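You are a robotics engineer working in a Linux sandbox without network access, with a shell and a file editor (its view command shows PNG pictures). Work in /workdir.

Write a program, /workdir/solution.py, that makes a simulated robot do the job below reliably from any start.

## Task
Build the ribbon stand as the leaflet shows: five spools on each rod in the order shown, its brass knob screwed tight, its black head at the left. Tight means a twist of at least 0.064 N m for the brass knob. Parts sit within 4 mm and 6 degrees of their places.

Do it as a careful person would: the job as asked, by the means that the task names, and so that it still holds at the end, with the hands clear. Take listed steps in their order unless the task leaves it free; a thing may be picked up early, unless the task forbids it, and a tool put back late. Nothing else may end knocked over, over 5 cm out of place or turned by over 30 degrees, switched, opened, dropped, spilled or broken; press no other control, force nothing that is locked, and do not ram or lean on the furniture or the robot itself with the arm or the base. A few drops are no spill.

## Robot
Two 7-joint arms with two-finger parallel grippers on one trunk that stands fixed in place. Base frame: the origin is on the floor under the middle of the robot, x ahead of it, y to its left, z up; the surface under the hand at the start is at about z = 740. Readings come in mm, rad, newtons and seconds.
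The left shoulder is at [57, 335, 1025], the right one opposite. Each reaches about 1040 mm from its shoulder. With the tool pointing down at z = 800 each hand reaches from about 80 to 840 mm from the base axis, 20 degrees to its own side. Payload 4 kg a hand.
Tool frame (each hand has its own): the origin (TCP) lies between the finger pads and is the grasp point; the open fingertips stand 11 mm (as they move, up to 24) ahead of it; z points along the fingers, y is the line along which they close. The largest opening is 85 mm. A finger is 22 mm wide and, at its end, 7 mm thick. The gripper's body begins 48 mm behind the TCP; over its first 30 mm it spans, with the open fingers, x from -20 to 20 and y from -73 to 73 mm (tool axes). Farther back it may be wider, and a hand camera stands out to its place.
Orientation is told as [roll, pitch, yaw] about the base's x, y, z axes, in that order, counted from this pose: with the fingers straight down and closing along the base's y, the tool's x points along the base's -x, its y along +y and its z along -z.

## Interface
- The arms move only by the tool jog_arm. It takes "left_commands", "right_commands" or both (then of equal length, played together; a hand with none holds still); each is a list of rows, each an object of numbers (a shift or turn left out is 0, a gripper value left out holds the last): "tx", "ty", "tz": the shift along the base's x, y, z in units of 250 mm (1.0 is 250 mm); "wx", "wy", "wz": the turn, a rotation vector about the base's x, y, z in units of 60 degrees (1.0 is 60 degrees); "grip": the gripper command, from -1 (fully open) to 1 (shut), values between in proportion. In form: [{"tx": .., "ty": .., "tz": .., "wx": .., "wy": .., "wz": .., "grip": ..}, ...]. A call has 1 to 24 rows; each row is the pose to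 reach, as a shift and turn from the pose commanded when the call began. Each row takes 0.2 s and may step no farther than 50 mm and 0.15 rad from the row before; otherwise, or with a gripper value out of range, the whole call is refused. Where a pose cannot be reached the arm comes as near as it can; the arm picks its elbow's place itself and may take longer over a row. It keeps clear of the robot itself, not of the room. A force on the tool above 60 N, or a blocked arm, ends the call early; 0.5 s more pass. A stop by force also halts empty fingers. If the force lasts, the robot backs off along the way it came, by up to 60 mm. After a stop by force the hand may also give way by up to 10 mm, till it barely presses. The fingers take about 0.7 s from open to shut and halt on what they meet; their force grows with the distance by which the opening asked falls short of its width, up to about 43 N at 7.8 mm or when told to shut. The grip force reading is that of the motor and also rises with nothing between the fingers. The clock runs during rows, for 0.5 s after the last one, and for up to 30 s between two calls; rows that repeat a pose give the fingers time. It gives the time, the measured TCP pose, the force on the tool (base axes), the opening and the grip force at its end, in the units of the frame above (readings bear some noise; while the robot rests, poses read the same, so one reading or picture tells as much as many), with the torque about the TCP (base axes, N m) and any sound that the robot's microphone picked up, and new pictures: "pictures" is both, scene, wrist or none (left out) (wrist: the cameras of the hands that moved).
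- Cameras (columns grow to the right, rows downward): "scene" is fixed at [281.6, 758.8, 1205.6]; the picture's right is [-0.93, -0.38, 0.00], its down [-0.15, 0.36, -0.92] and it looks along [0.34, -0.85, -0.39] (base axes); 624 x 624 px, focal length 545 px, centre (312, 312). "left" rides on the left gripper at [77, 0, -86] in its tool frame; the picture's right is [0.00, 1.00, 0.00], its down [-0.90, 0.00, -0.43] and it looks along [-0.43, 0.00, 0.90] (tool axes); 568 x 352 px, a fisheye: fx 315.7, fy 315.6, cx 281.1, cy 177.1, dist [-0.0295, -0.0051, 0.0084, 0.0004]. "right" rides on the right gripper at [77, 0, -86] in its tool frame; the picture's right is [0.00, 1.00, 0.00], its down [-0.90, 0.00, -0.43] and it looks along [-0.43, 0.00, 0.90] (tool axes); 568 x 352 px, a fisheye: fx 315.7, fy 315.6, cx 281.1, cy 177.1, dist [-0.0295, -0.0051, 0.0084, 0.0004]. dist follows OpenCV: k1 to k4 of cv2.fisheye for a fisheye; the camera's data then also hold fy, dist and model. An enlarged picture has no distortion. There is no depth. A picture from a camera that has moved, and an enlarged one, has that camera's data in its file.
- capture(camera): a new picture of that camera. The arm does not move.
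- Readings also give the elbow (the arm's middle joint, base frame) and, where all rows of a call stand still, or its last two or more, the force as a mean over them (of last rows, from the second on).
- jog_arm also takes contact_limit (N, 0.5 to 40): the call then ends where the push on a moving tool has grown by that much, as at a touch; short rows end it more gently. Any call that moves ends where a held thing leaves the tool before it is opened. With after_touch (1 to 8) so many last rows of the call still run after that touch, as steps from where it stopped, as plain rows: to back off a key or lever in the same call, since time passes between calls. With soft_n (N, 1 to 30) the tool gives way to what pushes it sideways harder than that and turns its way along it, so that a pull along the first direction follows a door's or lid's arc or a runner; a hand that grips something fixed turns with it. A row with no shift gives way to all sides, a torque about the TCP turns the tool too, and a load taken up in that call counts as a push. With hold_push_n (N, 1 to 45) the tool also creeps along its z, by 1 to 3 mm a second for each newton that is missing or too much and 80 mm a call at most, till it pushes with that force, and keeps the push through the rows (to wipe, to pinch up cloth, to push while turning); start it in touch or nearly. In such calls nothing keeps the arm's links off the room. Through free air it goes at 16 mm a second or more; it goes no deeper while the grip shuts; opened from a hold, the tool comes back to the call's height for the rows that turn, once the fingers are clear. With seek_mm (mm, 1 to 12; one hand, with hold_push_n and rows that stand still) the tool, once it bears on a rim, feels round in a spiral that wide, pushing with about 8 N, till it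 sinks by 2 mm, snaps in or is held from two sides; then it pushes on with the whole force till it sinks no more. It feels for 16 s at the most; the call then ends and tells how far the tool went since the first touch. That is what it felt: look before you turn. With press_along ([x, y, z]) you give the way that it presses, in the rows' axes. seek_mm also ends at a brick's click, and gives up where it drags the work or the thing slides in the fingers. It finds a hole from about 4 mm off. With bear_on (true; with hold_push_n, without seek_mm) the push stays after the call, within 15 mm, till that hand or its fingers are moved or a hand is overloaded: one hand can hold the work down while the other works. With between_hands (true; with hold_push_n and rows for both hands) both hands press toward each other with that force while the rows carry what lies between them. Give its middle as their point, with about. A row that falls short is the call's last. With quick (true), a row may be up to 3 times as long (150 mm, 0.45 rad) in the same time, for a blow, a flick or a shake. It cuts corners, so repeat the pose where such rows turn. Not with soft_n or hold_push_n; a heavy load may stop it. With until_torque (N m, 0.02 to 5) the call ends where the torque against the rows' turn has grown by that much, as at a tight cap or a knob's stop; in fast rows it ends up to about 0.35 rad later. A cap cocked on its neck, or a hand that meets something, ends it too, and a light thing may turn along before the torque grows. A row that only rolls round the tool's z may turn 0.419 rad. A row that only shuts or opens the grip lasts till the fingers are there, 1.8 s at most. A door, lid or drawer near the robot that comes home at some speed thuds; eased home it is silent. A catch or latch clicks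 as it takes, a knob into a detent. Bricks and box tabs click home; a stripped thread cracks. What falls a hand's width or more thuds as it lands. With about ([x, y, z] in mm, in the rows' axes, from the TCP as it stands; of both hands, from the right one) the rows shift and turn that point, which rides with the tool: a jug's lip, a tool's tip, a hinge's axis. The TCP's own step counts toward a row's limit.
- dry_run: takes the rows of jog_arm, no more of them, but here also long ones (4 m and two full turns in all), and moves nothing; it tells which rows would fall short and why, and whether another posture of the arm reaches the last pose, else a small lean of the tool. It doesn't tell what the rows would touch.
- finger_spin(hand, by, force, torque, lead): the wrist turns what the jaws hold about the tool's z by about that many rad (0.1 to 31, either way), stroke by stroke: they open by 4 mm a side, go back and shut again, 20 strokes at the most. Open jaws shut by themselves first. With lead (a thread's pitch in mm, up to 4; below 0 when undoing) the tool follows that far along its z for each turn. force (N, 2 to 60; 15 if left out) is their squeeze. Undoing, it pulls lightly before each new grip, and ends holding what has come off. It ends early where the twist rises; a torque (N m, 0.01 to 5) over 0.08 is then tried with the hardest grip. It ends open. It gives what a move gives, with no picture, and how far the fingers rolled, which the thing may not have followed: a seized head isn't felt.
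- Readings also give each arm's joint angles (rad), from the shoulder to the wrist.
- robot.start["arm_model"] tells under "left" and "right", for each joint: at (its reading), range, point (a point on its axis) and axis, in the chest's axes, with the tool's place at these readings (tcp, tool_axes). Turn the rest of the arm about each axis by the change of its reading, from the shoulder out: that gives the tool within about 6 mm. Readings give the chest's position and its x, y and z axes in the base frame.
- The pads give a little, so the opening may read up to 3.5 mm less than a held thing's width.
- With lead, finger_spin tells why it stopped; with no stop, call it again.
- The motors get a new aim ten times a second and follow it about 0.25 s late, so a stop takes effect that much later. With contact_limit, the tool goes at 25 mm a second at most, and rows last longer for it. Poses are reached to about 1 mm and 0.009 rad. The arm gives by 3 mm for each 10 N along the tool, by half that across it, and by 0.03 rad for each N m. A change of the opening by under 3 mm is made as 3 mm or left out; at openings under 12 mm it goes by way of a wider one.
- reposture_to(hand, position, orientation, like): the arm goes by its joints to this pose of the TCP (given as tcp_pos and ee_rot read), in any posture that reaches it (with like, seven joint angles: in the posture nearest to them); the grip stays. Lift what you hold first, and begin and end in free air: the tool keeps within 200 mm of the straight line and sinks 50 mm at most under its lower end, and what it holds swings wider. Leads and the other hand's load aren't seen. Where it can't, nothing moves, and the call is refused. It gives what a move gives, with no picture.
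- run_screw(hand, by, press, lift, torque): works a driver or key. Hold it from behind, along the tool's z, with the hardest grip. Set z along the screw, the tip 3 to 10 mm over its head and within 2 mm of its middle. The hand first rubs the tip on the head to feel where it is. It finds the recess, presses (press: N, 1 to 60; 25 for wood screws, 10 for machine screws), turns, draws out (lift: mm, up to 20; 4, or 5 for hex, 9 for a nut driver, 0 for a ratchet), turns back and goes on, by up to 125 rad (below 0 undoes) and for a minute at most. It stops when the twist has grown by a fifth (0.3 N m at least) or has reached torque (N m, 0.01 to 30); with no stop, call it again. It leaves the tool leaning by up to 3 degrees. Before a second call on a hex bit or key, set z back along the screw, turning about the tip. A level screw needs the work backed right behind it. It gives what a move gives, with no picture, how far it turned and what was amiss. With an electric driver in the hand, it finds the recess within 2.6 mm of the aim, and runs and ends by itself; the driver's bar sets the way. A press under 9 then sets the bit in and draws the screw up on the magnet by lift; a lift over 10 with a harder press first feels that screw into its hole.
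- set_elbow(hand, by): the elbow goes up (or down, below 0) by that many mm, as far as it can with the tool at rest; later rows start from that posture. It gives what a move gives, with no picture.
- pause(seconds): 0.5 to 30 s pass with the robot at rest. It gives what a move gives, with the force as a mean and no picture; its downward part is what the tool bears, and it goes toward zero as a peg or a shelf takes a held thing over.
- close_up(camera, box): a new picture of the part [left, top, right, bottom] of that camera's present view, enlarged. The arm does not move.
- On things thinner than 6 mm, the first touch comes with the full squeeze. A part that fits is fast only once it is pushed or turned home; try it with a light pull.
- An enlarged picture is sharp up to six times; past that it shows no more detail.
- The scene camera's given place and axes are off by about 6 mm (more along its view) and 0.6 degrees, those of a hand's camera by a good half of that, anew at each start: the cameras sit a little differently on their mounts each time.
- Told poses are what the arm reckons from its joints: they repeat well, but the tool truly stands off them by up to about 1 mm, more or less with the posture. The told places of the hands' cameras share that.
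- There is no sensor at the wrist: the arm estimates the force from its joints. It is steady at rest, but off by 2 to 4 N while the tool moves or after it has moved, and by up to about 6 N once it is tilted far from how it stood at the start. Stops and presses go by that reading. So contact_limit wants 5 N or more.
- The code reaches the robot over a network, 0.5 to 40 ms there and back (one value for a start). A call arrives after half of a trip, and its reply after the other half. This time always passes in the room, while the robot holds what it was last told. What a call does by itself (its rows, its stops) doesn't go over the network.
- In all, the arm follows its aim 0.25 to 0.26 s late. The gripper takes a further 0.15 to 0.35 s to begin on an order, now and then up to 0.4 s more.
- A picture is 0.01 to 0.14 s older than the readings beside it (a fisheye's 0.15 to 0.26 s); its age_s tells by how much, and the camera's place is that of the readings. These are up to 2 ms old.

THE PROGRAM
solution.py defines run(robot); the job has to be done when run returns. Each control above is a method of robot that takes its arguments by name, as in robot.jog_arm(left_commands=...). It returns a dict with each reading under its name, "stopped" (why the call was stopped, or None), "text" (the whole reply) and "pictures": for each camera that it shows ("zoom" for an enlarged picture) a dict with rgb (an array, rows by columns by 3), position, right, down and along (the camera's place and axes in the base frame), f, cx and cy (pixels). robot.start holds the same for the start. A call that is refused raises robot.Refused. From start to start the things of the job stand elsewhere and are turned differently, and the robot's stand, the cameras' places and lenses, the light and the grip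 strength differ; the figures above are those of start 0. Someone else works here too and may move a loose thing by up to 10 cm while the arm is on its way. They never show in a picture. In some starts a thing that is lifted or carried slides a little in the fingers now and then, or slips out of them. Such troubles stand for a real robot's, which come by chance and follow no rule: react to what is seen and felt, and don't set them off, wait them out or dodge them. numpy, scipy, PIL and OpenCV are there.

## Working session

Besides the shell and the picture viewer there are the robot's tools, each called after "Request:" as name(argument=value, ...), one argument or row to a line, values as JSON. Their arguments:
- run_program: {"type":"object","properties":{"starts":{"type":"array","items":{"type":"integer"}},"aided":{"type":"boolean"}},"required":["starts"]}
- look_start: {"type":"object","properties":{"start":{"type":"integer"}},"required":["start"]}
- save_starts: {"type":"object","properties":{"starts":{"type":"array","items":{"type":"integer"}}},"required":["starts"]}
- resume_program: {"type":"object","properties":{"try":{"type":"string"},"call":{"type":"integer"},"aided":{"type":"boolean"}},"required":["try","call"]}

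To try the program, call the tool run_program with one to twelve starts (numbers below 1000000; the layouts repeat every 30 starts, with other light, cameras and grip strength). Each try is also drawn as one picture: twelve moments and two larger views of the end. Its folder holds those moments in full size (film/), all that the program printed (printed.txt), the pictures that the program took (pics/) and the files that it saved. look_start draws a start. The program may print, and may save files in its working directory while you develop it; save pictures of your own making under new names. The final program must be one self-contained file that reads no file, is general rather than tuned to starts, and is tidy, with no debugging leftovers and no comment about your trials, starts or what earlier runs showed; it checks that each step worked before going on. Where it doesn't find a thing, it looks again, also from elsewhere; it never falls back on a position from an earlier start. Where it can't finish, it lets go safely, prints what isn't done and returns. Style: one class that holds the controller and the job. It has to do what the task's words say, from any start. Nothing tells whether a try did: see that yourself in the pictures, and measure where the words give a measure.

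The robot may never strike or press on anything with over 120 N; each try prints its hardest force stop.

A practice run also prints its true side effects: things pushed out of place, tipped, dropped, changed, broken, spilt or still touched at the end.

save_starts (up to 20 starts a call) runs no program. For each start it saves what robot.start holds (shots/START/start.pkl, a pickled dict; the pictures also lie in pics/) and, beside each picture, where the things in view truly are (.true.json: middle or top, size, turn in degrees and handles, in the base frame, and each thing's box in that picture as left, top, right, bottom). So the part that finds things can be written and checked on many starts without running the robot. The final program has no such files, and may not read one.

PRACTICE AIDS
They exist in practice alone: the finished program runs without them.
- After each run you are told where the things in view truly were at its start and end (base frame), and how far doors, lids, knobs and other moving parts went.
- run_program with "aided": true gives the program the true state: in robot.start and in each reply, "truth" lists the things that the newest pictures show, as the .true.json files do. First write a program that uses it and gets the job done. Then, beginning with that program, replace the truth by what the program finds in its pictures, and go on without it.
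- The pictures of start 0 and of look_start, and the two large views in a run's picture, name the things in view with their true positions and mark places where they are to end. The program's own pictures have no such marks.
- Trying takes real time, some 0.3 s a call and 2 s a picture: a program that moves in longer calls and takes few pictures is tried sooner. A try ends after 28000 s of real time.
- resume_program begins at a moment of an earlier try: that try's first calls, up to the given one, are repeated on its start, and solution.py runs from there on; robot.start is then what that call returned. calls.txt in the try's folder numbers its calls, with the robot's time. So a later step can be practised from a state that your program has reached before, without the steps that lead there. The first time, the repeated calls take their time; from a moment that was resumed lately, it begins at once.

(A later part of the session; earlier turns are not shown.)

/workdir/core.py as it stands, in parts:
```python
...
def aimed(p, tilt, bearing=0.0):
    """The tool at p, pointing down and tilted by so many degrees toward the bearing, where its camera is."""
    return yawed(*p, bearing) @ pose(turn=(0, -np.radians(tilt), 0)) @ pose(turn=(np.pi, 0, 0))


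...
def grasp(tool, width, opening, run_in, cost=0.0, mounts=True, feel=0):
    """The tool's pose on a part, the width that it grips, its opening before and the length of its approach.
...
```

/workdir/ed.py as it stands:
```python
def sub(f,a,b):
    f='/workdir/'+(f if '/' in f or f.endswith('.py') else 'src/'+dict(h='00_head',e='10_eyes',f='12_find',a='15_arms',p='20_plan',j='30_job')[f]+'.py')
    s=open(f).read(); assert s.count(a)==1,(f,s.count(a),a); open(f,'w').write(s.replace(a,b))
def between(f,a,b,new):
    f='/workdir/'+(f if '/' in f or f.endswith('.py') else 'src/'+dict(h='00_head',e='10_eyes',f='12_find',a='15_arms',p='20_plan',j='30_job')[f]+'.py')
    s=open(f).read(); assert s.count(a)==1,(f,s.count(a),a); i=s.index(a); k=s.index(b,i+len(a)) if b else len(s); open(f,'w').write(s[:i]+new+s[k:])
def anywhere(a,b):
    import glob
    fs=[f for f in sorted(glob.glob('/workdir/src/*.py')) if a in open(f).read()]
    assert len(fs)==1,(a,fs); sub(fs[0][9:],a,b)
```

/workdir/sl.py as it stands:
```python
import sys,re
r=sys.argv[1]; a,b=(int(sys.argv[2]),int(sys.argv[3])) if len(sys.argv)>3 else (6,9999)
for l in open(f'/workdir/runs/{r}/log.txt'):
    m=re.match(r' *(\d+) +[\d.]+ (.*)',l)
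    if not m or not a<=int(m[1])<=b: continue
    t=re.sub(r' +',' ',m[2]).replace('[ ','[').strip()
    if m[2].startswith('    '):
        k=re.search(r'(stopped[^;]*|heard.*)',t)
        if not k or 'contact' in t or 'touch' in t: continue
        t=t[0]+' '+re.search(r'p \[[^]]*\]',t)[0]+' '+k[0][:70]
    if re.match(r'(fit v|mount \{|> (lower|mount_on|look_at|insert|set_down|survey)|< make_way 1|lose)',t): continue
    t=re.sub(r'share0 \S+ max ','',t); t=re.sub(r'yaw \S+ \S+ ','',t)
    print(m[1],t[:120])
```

```bash
cd /workdir && cat > /tmp/e.py <<'EOF'
from ed import *
anywhere('''    "screwing": grasp(aimed((0, 0, 181), 0), 27.5, 60, 40),''','''    "screwing": grasp(aimed((0, 0, 176), 0), 27.5, 60, 45),''')
EOF
PYTHONPATH=. python3 /tmp/e.py
grep -h "knob_height" runs/043_*/log.txt | grep "<" | awk '{print $NF}' | sort -n | tr '\n' ' '; echo; python3 sl.py 043_start107 195 240 | grep -v wind | cut -c1-160; python3 sl.py 043_start76 80 110 | cut -c1-200
```

```text
142.6 143.0 143.2 143.3 143.4 143.5 143.6 143.6 143.6 143.6 143.7 143.7 143.8 143.9 143.9 143.9 143.9 143.9 144.1 144.2 144.4 144.4 144.5 144.5 144.5 
197 confirm v46 front rod +6 0.72 [-0. -1.1 0. ] TRUTH [0.3 0. 0. ] tilt 0.0 0
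203 confirm v47 front rod +6 0.74 [0. -0.2 0. ] TRUTH [0.3 -0.2 0. ] tilt 0.0 0
208 > knob_height front rod .
210 confirm v48 front rod +6 0.67 [0.5 0.7 0. ] TRUTH [-0.2 0.5 0. ] tilt 0.0 0
211 < knob_height 144.4
211 > take front rod left cost 0.94 tilt 80
214 confirm v50 front rod +6 0.80 [-0.6 0.9 0. ] TRUTH [-0.7 1.4 0. ] tilt 0.0 0
220 refit v51 front rod 4.9 0.83 [-4.4 -0.1 2.1] [0 8 -4] TRUTH [-0.2 -0.2 0.4] tilt 89.9 90
221 refit v52 front rod 0.2 0.86 [0.1 -0.1 -0.1] [0 1 0] TRUTH [0.5 0.2 0.3] tilt 89.9 90
221 confirm v52 base +2 0.83 [-0.8 0.4 0. ] TRUTH [-0.8 0.2 0. ] tilt 0.0 0
224 < lower 1.0
226 confirm v53 front rod +6 0.72 [-0.6 0. 0. ] TRUTH [-0.4 0.3 0.5] tilt 90.0 90
226 > choose_rod rear rod . ('black', 'blue', 'purple', 'pink', 'white')
226 > take black right cost 1.17 tilt 42
231 confirm v54 black +0 0.00
231 SETBACK the black isn't where it was
240 detect [('black', [554, -401, 740], 1.0)]
240 > take black right cost 1.07 tilt 42
82 confirm v24 yellow +0 0.91 [0.8 -0.7 0. ] TRUTH [0.1 -0.6 0. ] tilt 0.0 0
86 r p [450 -256 906] heard: thud | stopped in row 12 (right hand): the held thing left the 
86 SETBACK the yellow slipped out of the fingers
93 detect [('yellow', [386, -286, 740], 1.0)]
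93 > take yellow left cost 1.85 tilt 42
99 confirm v28 yellow +0 0.95 [0.2 -0.2 0. ] TRUTH [-0.6 0.4 0. ] tilt 0.0 0
104 refit v29 yellow 1.1 0.92 [0.9 0. -0.6] [0 1 0] TRUTH [-0.5 0.3 0.7] tilt 0.3 0
104 confirm v29 front rod +2 0.77 [1.5 -0.8 0. ] TRUTH [-0.5 0.2 0. ] tilt 0.0 0
107 < lower 0.6
109 confirm v30 yellow +0 0.90 [0.1 0.5 0. ] TRUTH [-0.4 -0.2 0. ] tilt 0.0 0
109 > take green left cost 1.52 tilt 42
```

```bash
cd /workdir && ls && wc -l src/* && cat build.py
```

```text
bg
build.py
cfg.py
cfg_res.py
col0.pkl
col1.pkl
core.py
dev.py
e1.py
e10.py
e11.py
e12.py
e13.py
e14.py
e15.py
e16.py
e17.py
e2.py
e3.py
e4.py
e5.py
e6.py
e7.py
e8.py
e9.py
ed.py
ev.py
kin0.py
leaflets.pkl
lg.py
lib0.py
mk.py
mont.py
off.py
pics
plotl.py
pv.py
qs.py
rect.py
res.py
runs
s1.py
shots
shp.py
sl.py
solution.py
src
src_v1
src_v2
src_v3
src_v4
src_v5
src_v6
src_v7
src_v8
st.py
start0
t.py
t1.py
t10.py
t11.py
t12.py
t13.py
t14.py
t15.py
t16.py
t17.py
t18.py
t19.py
t2.py
t20.py
t21.py
t22.py
t23.py
t24.py
t25.py
t26.py
t27.py
t27.sh
t28.py
t29.py
t3.py
t30.py
t31.py
t32.py
t33.py
t34.py
t35.py
t36.py
t37.py
t38.py
t39.py
t4.py
t40.py
t41.py
t42.py
t43.py
t5.py
t6.py
t7.py
t8.py
t9.py
truth.py
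tv.sh
tw.sh
twin.py
v
  538 src/00_head.py
  155 src/10_eyes.py
  185 src/12_find.py
  176 src/15_arms.py
  116 src/20_plan.py
  460 src/30_job.py
 1630 total
import glob,sys
src=''.join(open(f).read() for f in sorted(glob.glob('/workdir/src/*.py')))
open('/workdir/core.py','w').write(src)
if len(sys.argv)>1:
    open('/workdir/solution.py','w').write(src+''.join('\n\n'+open(f).read() for f in sys.argv[1:] if f!='final'))
```

```bash
cd /workdir && cat src/00_head* src/10_eyes* | head -520
```

```text
"""Builds the ribbon stand of the leaflet: two panels, two rods with five spools each, two knobs.

Lengths are in mm and poses are 4 x 4 matrices in the robot's base frame. A round part has its
origin in the middle of its underside and z along its axis. The base has its origin in the middle
of its top, x to the right and y to the rear; a panel has the same axes, with its origin between
the shoulders that rest on the base.
"""
from functools import lru_cache
from itertools import islice, product
from types import SimpleNamespace

import cv2
import numpy as np
from scipy.ndimage import map_coordinates
from scipy.optimize import least_squares
from scipy.spatial.transform import Rotation

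TABLE = 740.0
BENCH = ((330, 930), (-680, 620))
UP = np.array([0.0, 0.0, 1.0])
SIDE = {"left": 1, "right": -1}
UPPER_ARM, FOREARM, HAND = 421.0, 314.0, 310.0

# A knob's height on its rod after the first stroke of the wrist and when it is home; the stroke and its advance.
STARTED, SEATED = 148.0, 143.0
STROKE, SINK = 5.2, 0.83

# The leaflet: for each rod its name, the height and depth of its notches, and its spools from the head on.
ROWS = [("front rod", (-40, 50.5), ("red", "orange", "yellow", "green", "teal")),
        ("rear rod", (40, 105), ("black", "blue", "purple", "pink", "white"))]

# Colours of the ribbons, as multiples of the mat's red, green and blue.
RIBBONS = {
    "red": (1.19, 0.39, 0.42), "orange": (1.45, 0.82, 0.48), "yellow": (1.45, 1.17, 0.51),
    "green": (0.53, 0.92, 0.51), "teal": (0.38, 0.84, 0.92), "black": (0.40, 0.37, 0.39),
    "blue": (0.45, 0.54, 1.08), "purple": (0.82, 0.43, 0.99), "pink": (1.45, 0.93, 1.12),
    "white": (1.55, 1.43, 1.43),
}


# ---- Poses

def pose(p=(0, 0, 0), turn=(0, 0, 0)):
    T = np.eye(4)
    T[:3, :3], T[:3, 3] = Rotation.from_rotvec(turn).as_matrix(), p
    return T


def yawed(x, y, z, yaw):
    return pose((x, y, z), (0, 0, yaw))


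def aimed(p, tilt, bearing=0.0):
    """The tool at p, pointing down and tilted by so many degrees toward the bearing, where its camera is."""
    return yawed(*p, bearing) @ pose(turn=(0, -np.radians(tilt), 0)) @ pose(turn=(np.pi, 0, 0))


def raised(T, height):
    return pose(height * UP) @ T


def drawn_back(T, distance):
    return T @ pose(-distance * UP)


def shifted(T, frame, step):
    """T after a shift and turn, given as six numbers in the axes of a frame."""
    return frame @ pose(step[:3], step[3:]) @ inverse(frame) @ T


def apply(T, points):
    return np.asarray(points, float) @ np.swapaxes(T[..., :3, :3], -1, -2) + (
        T[:3, 3] if T.ndim == 2 else T[..., None, :3, 3])


def inverse(T):
    return np.linalg.inv(T)


def turn_between(A, B):
    return Rotation.from_matrix(B[:3, :3] @ A[:3, :3].T).as_rotvec()


def length(v):
    return np.linalg.norm(v, axis=-1)


def apart(A, B):
    return length(A[..., :3, 3] - B[..., :3, 3])


def unit(v):
    return v / np.maximum(length(v), 1e-9)[..., None]


def heading(v):
    return np.arctan2(v[..., 1], v[..., 0])


def wrap(angle):
    return (angle + np.pi) % (2 * np.pi) - np.pi


def straight(A, B, pitch=40.0):
    """Poses on the straight way from A to B, without A."""
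    turn = turn_between(A, B)
    count = int(max(apart(A, B) / pitch, length(turn) / 0.13)) + 1
    return [pose(A[:3, 3] + s * (B - A)[:3, 3], s * turn) @ pose(-A[:3, 3]) @ A
            for s in np.arange(1, count + 1) / count]


# ---- The arm with its elbow up, for places of the wrist that are counted from the shoulder

def forearm(wrist):
    """The forearm's axes: z along it, x down and y to the left."""
    reach = length(wrist)
    slope = np.arccos(wrist[..., 2] / reach) + np.arccos(
        np.clip((FOREARM ** 2 + reach ** 2 - UPPER_ARM ** 2) / (2 * FOREARM * reach), -1, 1))
    angles = np.stack([heading(wrist), slope], -1)
    return Rotation.from_euler("ZY", angles.reshape(-1, 2)).as_matrix().reshape(*wrist.shape, 3)


def wrist_joints(wrist, tools):
    """The swing, the bend and the twist of the wrist for these tool poses."""
    M = np.swapaxes(forearm(wrist), -1, -2) @ tools[..., :3, :3]
    return np.stack([heading(M[..., 2]), np.arccos(np.clip(M[..., 2, 2], -1, 1)), -heading(M[..., 2, :])], -1)


def within_reach(wrist):
    """The wrist's place, shifted level so that the arm is neither stretched out nor has its elbow over the shoulder."""
    radius, z = length(wrist[..., :2])[..., None], wrist[..., 2:]
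    near = np.maximum(330, 100 + np.sqrt(np.maximum(FOREARM ** 2 - (408 - z) ** 2, 0)))
    far = np.sqrt(np.maximum(724 ** 2 - z ** 2, 1))
    return np.concatenate([wrist[..., :2] * np.clip(radius, near, far) / radius, z], -1)


# ---- Shapes
# A solid is (pose, half sizes, round). An edge sample is (point, tangent, two directions that have to face
# the camera for it to show, by how much); a flank sample is (point on a cylinder's axis, axis, a radius).

def circle(radius, count=24):
    a = np.arange(count) * 2 * np.pi / count
    return radius * np.c_[np.cos(a), np.sin(a), 0 * a]


def rings(radii, z):
    return np.concatenate([circle(r, 16) + z * UP for r in radii])


def grid(xs, ys, zs=0.0):
    return np.stack(np.meshgrid(xs, ys, zs, indexing="ij"), -1).reshape(-1, 3).astype(float)


def box(xs, ys, zs):
    span = np.array([xs, ys, zs], float)
    return pose(span.mean(1)), np.ptp(span, axis=1) / 2, False


def drum(radius, low, high):
    return box((-radius, radius), (-radius, radius), (low, high))[:2] + (True,)


def placed(T, solids):
    return [(T @ P, half, is_round) for P, half, is_round in solids]


def gap(solids, points, beyond=30.0):
    """Distance from each point to the nearest solid, below zero inside it, and no more than beyond."""
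    flat = points.reshape(-1, 3)
    least = np.full(len(flat), beyond)
    x, y, z = np.ascontiguousarray(flat.T)
    for T, half, is_round in solids:
        mid, span = T[:3, 3], np.abs(T[:3, :3]) @ half + beyond
        near = np.flatnonzero(z < mid[2] + span[2])
        near = near[(np.abs(x[near] - mid[0]) < span[0]) & (np.abs(y[near] - mid[1]) < span[1])]
        if len(near):
            q = np.abs((flat[near] - mid) @ T[:3, :3])
            q = np.c_[length(q[:, :2]), q[:, 2]] - half[1:] if is_round else q - half
            least[near] = np.minimum(least[near], length(np.maximum(q, 0)) + np.minimum(q.max(1), 0))
    return least.reshape(points.shape[:-1])


def skin(solids, pitch=11.0):
    """Points all over the surface of these solids."""
    points = []
    for T, half, is_round in solids:
        lattice = grid(*[np.linspace(-1, 1, int(2 * h / pitch) + 2) for h in half])
        lattice = lattice[np.abs(lattice).max(1) == 1]
        if is_round:
            lattice[:, :2] = unit(lattice[:, :2]) * np.abs(lattice[:, :2]).max(1, keepdims=True)
        points.append(apply(T, lattice * half))
    return np.concatenate(points)


def edge(points, tangents, first, second, margin=0.0):
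    return np.stack(np.broadcast_arrays(points, tangents, first, second, margin * UP), 1)


def ring(radius, z, face, side=0, count=32):
    """A circle seen from above (face 1) or below (-1): its near side (1), its far side (-1) or all of it."""
    out = circle(1, count)
    return edge(radius * out + z * UP, np.cross(UP, out), face * UP, side * out if side else face * UP, 0.2 * (not side))


def rim(radius, z, face, count=32):
    """The end of a cylinder, where it forms the outline."""
    return np.concatenate([ring(radius, z, face, -1, count), ring(radius, z, -face, 1, count)])


def line(a, b, first, second=None, pitch=4.0, inset=1.5):
    """A straight marking on a face, or the corner between two faces, given by their normals."""
    a, b = np.array(a, float), np.array(b, float)
    along = np.linspace(inset, length(b - a) - inset, max(2, int(length(b - a) / pitch)))
    looks = [(first, first, 0.2)] if second is None else [(first, -second), (-first, second), (first, second, 0.35)]
    return np.concatenate([edge(a + along[:, None] * unit(b - a), unit(b - a), *look) for look in looks])


def rectangle(x, y, half_x, half_y, z=0.0, face=1, wall=False, inset=1.5):
    corners = np.array([(1, -1, 0), (1, 1, 0), (-1, 1, 0), (-1, -1, 0)]) * (half_x, half_y, 0) + (x, y, z)
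    return np.concatenate([line(a, b, face * UP, np.cross(unit(b - a), UP) if wall else None, inset=inset)
                           for a, b in zip(corners, np.roll(corners, -1, 0))])


def shape(solids, edges=(), flanks=()):
    return SimpleNamespace(
        solids=solids, edges=np.concatenate([np.zeros((0, 5, 3)), *edges]),
        flanks=np.reshape([[z * UP, UP, (radius, 0, 0)] for radius, low, high, pitch in flanks
                           for z in np.arange(low, high, pitch)], (-1, 3, 3)))


def hull(form):
    return np.r_[skin(form.solids), form.edges[:, 0]]


def depth(form, T):
    """How far a shape in this pose reaches into the table."""
    return TABLE - apply(T, hull(form))[:, 2].min()


def part(kind, name, T, *parts):
    """A thing of the job: its pose (None while it is missing), where it may be then, and what is mounted on it."""
    return SimpleNamespace(kind=kind, name=name, T=T, guesses=[], parts=list(parts))


def capped(thing):
    return any(mounted.kind == "knob" for mounted in thing.parts)


def spools_on(thing):
    return [mounted for mounted in thing.parts if mounted.kind == "spool"]


def sort_of(thing):
    return "loaded rod" if capped(thing) else thing.kind


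def has_yaw(thing, T):
    return thing.kind in ("base", "panel") or abs(T[2, 2]) < 0.99


def shape_of(thing):
    """A thing's shape, with all that is mounted on it. Under a knob the spools have play, so their edges don't count."""
    own = SHAPES["white spool" if thing.name == "white" else thing.kind]
    whole = SimpleNamespace(**vars(own))
    for mounted in thing.parts:
        inner = shape_of(mounted)
        whole.solids = whole.solids + placed(mounted.T, inner.solids)
        for name in ("flanks",) if mounted.kind == "spool" and capped(thing) else ("edges", "flanks"):
            samples = getattr(inner, name) @ mounted.T[:3, :3].T
            samples[:, 0] += mounted.T[:3, 3]
            setattr(whole, name, np.concatenate([getattr(whole, name), samples]))
    return whole


def middle(thing, T):
    return apply(T, skin(shape_of(thing).solids).mean(0))


def panel_shape():
    right = np.array([1.0, 0, 0])
    corners = np.array([(0, y, z) for y, z in (
        (-64, 0), (-64, 69), (-50.5, 69), (-47.5, 65), (-47.5, 44), (-32.5, 44), (-32.5, 65), (-29.5, 69),
        (-13.5, 69), (18, 123), (29.5, 123), (32.5, 119), (32.5, 99), (47.5, 99), (47.5, 119), (50.5, 123),
        (64, 123), (64, 0))])
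    normals = np.cross(right, unit(np.diff(corners, axis=0)))
    faces = [line(a + 4.5 * s * right, b + 4.5 * s * right, s * right, n)
             for a, b, n in zip(corners, corners[1:], normals) for s in (-1, 1)]
    across = [line(c - 4.5 * right, c + 4.5 * right, m, n, pitch=1.5)
              for c, m, n in zip(corners[1:], normals, normals[1:])]
    blocks = [box((-4.5, 4.5), ys, zs) for ys, zs in (
        ((-64, 64), (0, 44)), ((-64, -48.5), (0, 69)), ((-31.5, 64), (0, 69)), ((18, 64), (0, 99)),
        ((18, 31.5), (0, 123)), ((48.5, 64), (0, 123)), ((-48, -28), (-16, 0)), ((2, 48), (-16, 0)))]
    slope = pose((0, 14.3, 89), (-0.528, 0, 0)), np.array([4.5, 14, 31]), False
    return shape(blocks + [slope], faces + across)


def finger_edges(s):
    seen = unit(np.array([1, -0.3 * s, -1]))
    return [line((x, s * y, -25), (x, s * y, 5), seen, pitch=2) for x, y in ((-11, 42.6), (11, 44), (11, 49.1))] + [
        line((-6, s * 42.6, 10.5), (6, s * 42.6, 10.5), seen, pitch=1),
        line((10.3, s * 43.1, 7.9), (10.3, s * 48.6, 7.9), seen, pitch=0.5, inset=0.5)]


def hand_solids(opening):
    """Body, camera, wrist and then the fingers with their linkage, in the tool's frame."""
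    tip, w = 24 - 13 * (opening / 85) ** 2.6, opening / 2
    solids = [box((-22, 22), (-42, 42), (-130, -55)), box((-56, -20), (-25, 25), (-112, -68)),
              box((20, 105), (-20, 20), (-125, -88)), box((20, 95), (-48, 48), (-175, -135)),
              drum(47, -360, -130)]
    for s in (-1, 1):
        solids += [box((-11, 11), (s * w, s * (w + 7)), (tip - 38, tip)),
                   box((-9, 9), (s * (w + 5), s * (w + 13)), (tip - 40, tip - 14)),
                   box((-14, 14), (s * (w + 2), s * (w + 24)), (tip - 62, tip - 40)),
                   box((-20, 20), (s * 10, s * (56 + opening / 5)), (-100, tip - 60))]
    return solids


@lru_cache(maxsize=None)
def hand_skin(opening):
    solids = hand_solids(opening)
    points = skin(solids)
    return points[gap(solids, points) > -1]


SLOTS = [(x, y, half) for x in (-67, 67) for y, half in ((25, 23.5), (-38, 10.5))]
SPOOL_ENDS = [ring(r, 11 + 11 * f, f, side, count) for f in (1, -1) for r, side, count in ((26.8, -1, 32), (6, 0, 16))]
SHAPES = {
    "spool": shape([drum(26, 0, 22)], SPOOL_ENDS + [
        ring(r, 11 + z * f, f, side, count) for f in (1, -1)
        for r, z, side, count in ((21.6, 11, 0, 32), (10.9, 11, 0, 20), (26.9, 9.7, 1, 32), (25.8, -9.4, 1, 32))],
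        [(26, 5, 19, 6)]),
    "white spool": shape([drum(26, 0, 22)], SPOOL_ENDS + [ring(26.8, 11 - 11 * f, f, 1) for f in (1, -1)]),
    "knob": shape([drum(12, 0, 3), drum(7, 3, 16), drum(13.8, 16, 27), drum(12.5, 27, 28)],
                  [rim(13.3, 27.7, 1), rim(13.7, 16, -1), rim(12, 3, 1), rim(11.8, 0, -1), ring(3, 0, -1, count=12)],
                  [(7, 5, 15, 3), (13.9, 17, 27, 2)]),
    "rod": shape([drum(19, 0, 12), drum(7, 12, 25), drum(12, 25, 28), drum(5, 28, 142), drum(3, 142, 152)],
                 [rim(18.7, 11.5, 1), rim(18.8, 0, -1), rim(2.1, 152, 1, 12)],
                 [(19, 2, 11, 2), (5, 30, 140, 4), (2.9, 143, 150, 1.5)]),
    "base": shape([box((-95, 95), (-75, 75), (-18, 0))],
                  [rectangle(x, y, 5, half) for x, y, half in SLOTS]
                  + [rectangle(0, -62.3, 30, 8), rectangle(0, 0, 95, 75, inset=10),
                     rectangle(0, 0, 95, 75, -18, -1, wall=True, inset=10)]),
    "panel": panel_shape(),
    "groove": shape([box((-19, 19), (-60, 60), (-22, 8))]),
    "leaflet": shape([box((-148, 148), (-210, 210), (-80, 0))], [rectangle(0, 0, 148, 210, inset=10)]),
    "fingers": shape([], finger_edges(-1) + finger_edges(1)),
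}


# ---- Looks

def ramp(value, low, high):
    return np.clip((value - low) / (high - low), 0, 1)


def trait(name, colours):
    """How much of a trait each cell shows, in pictures that have been laid flat on a level grid."""
    red, blue = colours[..., 0], colours[..., 2]
    warmth = (red - blue) / (red + blue + 0.1)
    if name == "light":
        return np.minimum(colours.min(-1), 1.4)
    if name == "edge":
        return ramp(length(np.concatenate(np.gradient(colours, axis=(1, 2)), -1)), 0.05, 0.12)
    if name in RIBBONS:
        return ramp(length(unit(colours) - unit(np.array(RIBBONS[name]))), 0.2, 0.05) * trait("thing", colours)
    if name.endswith("thing"):
        grey = colours.mean(-1)
        return np.max([ramp(np.ptp(colours, axis=-1) / (grey + 0.05), 0.035, 0.07), ramp(grey, 1.15, 1.3),
                       ramp(grey, 0.7, 0.5)], axis=0)
    if name == "dark":
        return ramp(colours.max(-1), 0.8, 0.6) * ramp(np.abs(warmth), 0.2, 0.1)
    if name == "brass":
        return np.maximum(ramp(warmth, 0.04, 0.12), ramp(red, 1.1, 1.2))
    return ramp(warmth, -0.05, -0.2) if name == "blue" else ramp(warmth, 0.05, 0.13)


def on_panel(points, xs=(0,)):
    return np.array([(x, y, z + 22) for x in xs for y, z in points], float)


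PANEL_WOOD = [(56, 116), (24, 116), (58, 92), (38, 92), (10, 92), (-22, 62), (-56, 62), (0, 62), (30, 62), (58, 62)]
PANEL_AIR = [(-12, 92), (-35, 92), (-58, 92), (0, 116), (-25, 116), (-56, 116), (74, 116), (74, 62), (-74, 62)]

# How each part can lie: its pose over the table, by how many degrees it may be turned either way, the least score
# of a find, and the marks that it is found by, as (trait, weight, points over the table).
LIES = {
    "base": [(pose(18 * UP), 180, 0.9, [
        ("wood", 1, np.r_[grid([-84, -45, 0, 45, 84], [-40, 0, 35, 66], 18), grid([-84, -50, 50, 84], [-66], 18)]),
        ("wood", -0.7, np.r_[grid([-106, 106], [-60, -20, 20, 60], 18), grid([-80, -30, 30, 80], [-86, 86], 18)]),
        ("dark", 0.3, grid([-67, 67], [-38, 10, 25, 40], 18)),
        ("blue", 0.6, grid([-26, -13, 0, 13, 26], [-62], 18))])],
    "panel": [(pose(22 * UP), 180, 0.7, [
        ("solid wood", 1, on_panel(PANEL_WOOD)), ("solid wood", -0.5, on_panel(PANEL_WOOD, (-16, 16))),
        ("solid wood", -0.5, on_panel(PANEL_AIR)), ("dark", 0.8, grid([-13, 13], [-50, -25, 0, 25, 50], 30)),
        ("dark", -0.4, grid([-13, 13], [-72, 72], 30))])],
    "spool": [(pose(), 0, 0.4, [("light", 1, rings([8.3], 22)), ("light", -1, rings([0, 2.5], 22)),
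                                ("light", 0.5, rings([24], 22)), ("light", -0.5, rings([31], 22))])],
    "rod": [(pose(), 0, 0.35, [("dark", 1, rings([11, 16], 10)), ("dark", -1, rings([24, 29], 10))])],
    "knob": [(pose(), 0, 0.45, [("brass", 1, rings([4, 10], 28)), ("brass", -1, rings([22, 27], 28))])],
    "leaflet": [(pose((74, 0, 131), (0, -np.pi / 3, 0)), 45, 0.2, [
        ("thing", weight, np.concatenate([grid([0.58 * z - ahead], ys, z) for z in (20, 60)]))
        for weight, ahead, ys in ((1, 0, range(-190, 191, 20)), (-0.5, 0, (-240, -225, 225, 240)),
                                  (-0.5, 25, range(-190, 191, 20)))])],
}

# How a part may lie after a fall: the trait that it is found by, and each turn (degrees) and height over the table.
FALLS = {
    "spool": ("solid thing", [((0, 24, 0), 0), ((0, 36, 0), 0), ((0, 0, 0), 20), ((0, 90, 0), 0)]),
    "knob": ("brass", [((0, 84, 0), 0), ((180, 0, 0), 0)]),
    "panel": ("solid wood", [((0, 90 * s, 0), height) for s in (-1, 1) for height in (0, 20)]
              + [((90 * s, 0, 0), height) for s in (-1, 0, 1) for height in (0, 18)]),
    "rod": ("solid thing", [((0, 96.5, 0), 0)]),
    "loaded rod": ("solid thing", [((0, 90, 0), 0)]),
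    "base": ("", []),
}


def resting(form, turn, height=0):
    """The pose in which a shape, turned by so many degrees, rests over the origin."""
    T = pose(turn=np.radians(turn))
    points = apply(T, hull(form))
    return pose(height * UP - points.min(0) - np.ptp(points, axis=0) * (0.5, 0.5, 0)) @ T


def fallen_lies(thing):
    """The lies of a fallen thing.

    It is known by its section at half its height, a rod also by its ribbons, and a spool by its face if that is up.
    """
    mark, falls = FALLS[sort_of(thing)]
    form = shape_of(thing)
    for turn, height in falls:
        T = resting(form, turn, height)
        if thing.kind == "spool" and T[2, 2] > 0.5:
            marks = [(name, weight, np.rint(apply(T, at) / (1, 1, 4)) * (1, 1, 4))
                     for name, weight, at in LIES["spool"][0][3]]
        else:
            x, y, z = apply(T, hull(form)).max(0)
            section = grid(np.arange(-x - 14, x + 14, 3), np.arange(-y - 14, y + 14, 3), round((height + z) / 2))
            room = gap(placed(T, form.solids), section)
            marks = [(mark, 1, section[room < 0]), (mark, -1, section[(room > 6) & (room < 14)])]
            marks += [(spool.name, 0.4, grid([-5, 0, 5], [-8, 0, 8], z - 2) + (T @ spool.T @ (0, 0, 11, 1))[:3] * (1, 1, 0))
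                      for spool in spools_on(thing)]
            if thing.kind == "panel" and z - height < 20:
                marks = [(mark, 0.6, section[room < 0]), (mark, -0.3, section[(room > 6) & (room < 14)]),
                         ("edge", 1, section[np.abs(room) < 1.6]), ("edge", -1, section[room < -4])]
        yield T, 180 * has_yaw(thing, T), 0.3, marks


# ---- Grasps

def grasp(tool, width, opening, run_in, cost=0.0, mounts=True, feel=0):
    """The tool's pose on a part, the width that it grips, its opening before and the length of its approach.

    A grasp that doesn't mount serves only to stand the part up or to move it on the table. For a flat part the
    fingers feel their way on by so many mm, down to what it lies on.
    """
    return SimpleNamespace(tool=tool, width=width, opening=opening, run_in=run_in, cost=cost, mounts=mounts, feel=feel)


GRASPS = {
    "spool": [grasp(aimed((-4, 0, 25), 42), 53, 72, 55)] + [
        grasp(aimed((-tilt / 10, 0, 25), tilt), 53, 72, 45, mounts=False) for tilt in (0, 20)],
    "knob": [grasp(aimed((0, 0, 27), 0), 27.5, 45, 45)] + [
        grasp(tool, 27.5, 45, 45, mounts=False) for tool in (
            aimed((-3, 0, 29), 25), aimed((-14, 0, 31), 55), aimed((-14, 0, 23), 85),
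            pose(28 * UP, (np.pi, 0, 0)) @ aimed((-15, 0, 25), 55))],
    "screwing": grasp(aimed((0, 0, 176), 0), 27.5, 60, 45),
    "panel": [grasp(aimed((0, 15, 91), tilt, np.pi / 2), 9, 30, 60, abs(tilt - 10) / 100) for tilt in range(-30, 51, 10)]
    + [grasp(aimed((0, y, z), tilt, np.pi / 2), 9, 30, 60, mounts=False)
       for y, z, tilt in ((-52, 35, 55), (-55, 35, 75), (52, 80, -45), (55, 80, -65))]
    + [grasp(aimed((-25 * s, y, z), 90, (1 - s) * np.pi / 2) @ roll, width, width + 8, 40, mounts=False, feel=8)
       for s in (-1, 1) for y, z, width in ((-55.7, 59, 16.5), (55.7, 114, 16.5), (-38, -15, 20.5))
       for roll in (pose(), yawed(0, 0, 0, np.pi))],
    "rod": [grasp(aimed((0, 0, 164), 0), 6, 30, 30), grasp(aimed((-8, 0, 166), 30), 6, 30, 30),
            grasp(aimed((-13, 0, 52), 70), 10, 30, 40, mounts=False)],
    "loaded rod": [grasp(aimed((-4, 0, 90), tilt), 53, 72, 55, abs(tilt - 70) / 100) for tilt in (60, 70, 80, 88)]
    + [grasp(aimed((-4, 0, z), 88), width, width + 14, 55, abs(z - 85) / 100, mounts=False)
       for z, width in ((6, 38), (40, 53), (128, 53), (164, 27.5))],
    "base": [grasp(aimed((x, 25 - s * tilt / 4, 19 + tilt / 10), tilt, s * np.pi / 2), 23, 30, 40)
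             for x in (-85.3, 85.3) for s in (-1, 1) for tilt in (0, 20)],
}

# The poses, in a part's own frame, in which it looks the same.
SPINS = np.array([yawed(0, 0, 0, np.radians(a)) for a in range(0, 360, 10)])
TURNS = {"spool": np.r_[SPINS, pose(22 * UP, (np.pi, 0, 0)) @ SPINS], "knob": SPINS, "rod": SPINS,
         "panel": SPINS[:1], "base": SPINS[:1]}

# Tool poses from which a hand camera has a good view of the origin.
LOOKOUTS = np.r_[SPINS @ aimed((-20, 0, 230), 10), SPINS @ aimed((-130, 0, 230), 40)]
CAMERA = np.array([[77.0, 0, -86]])
PARKED = {hand: aimed((450, 570 * side, TABLE + 280), 10) for hand, side in SIDE.items()}


class RibbonStand:
    """The controller of both arms and their cameras, and the job."""

    class Setback(Exception):
        """A step didn't go as it should."""

    def __init__(self, robot):
        self.robot = robot
        self.reading = robot.start
        chest = pose(robot.start["chest position"])
        chest[:3, :3] = np.transpose(robot.start["chest axes"])
        self.shoulder = {hand: apply(chest, (60, 335 * side, 0)) for hand, side in SIDE.items()}
        self.mount = {hand: pose() for hand in SIDE}
        self.mat = {}
        names = [("base", "base"), *[(kind, kind) for kind in ("panel", "rod", "knob")] * 2,
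                 *[("spool", colour) for colour in RIBBONS]]
        self.things = [part(kind, name, None) for kind, name in names]
        self.base = self.things[0]
        self.fixtures = []
        self.failed = []
        self.search_due = False
        self.front = 450.0
        self.hand = "left"
        self.held = None

    def tool(self, hand):
```

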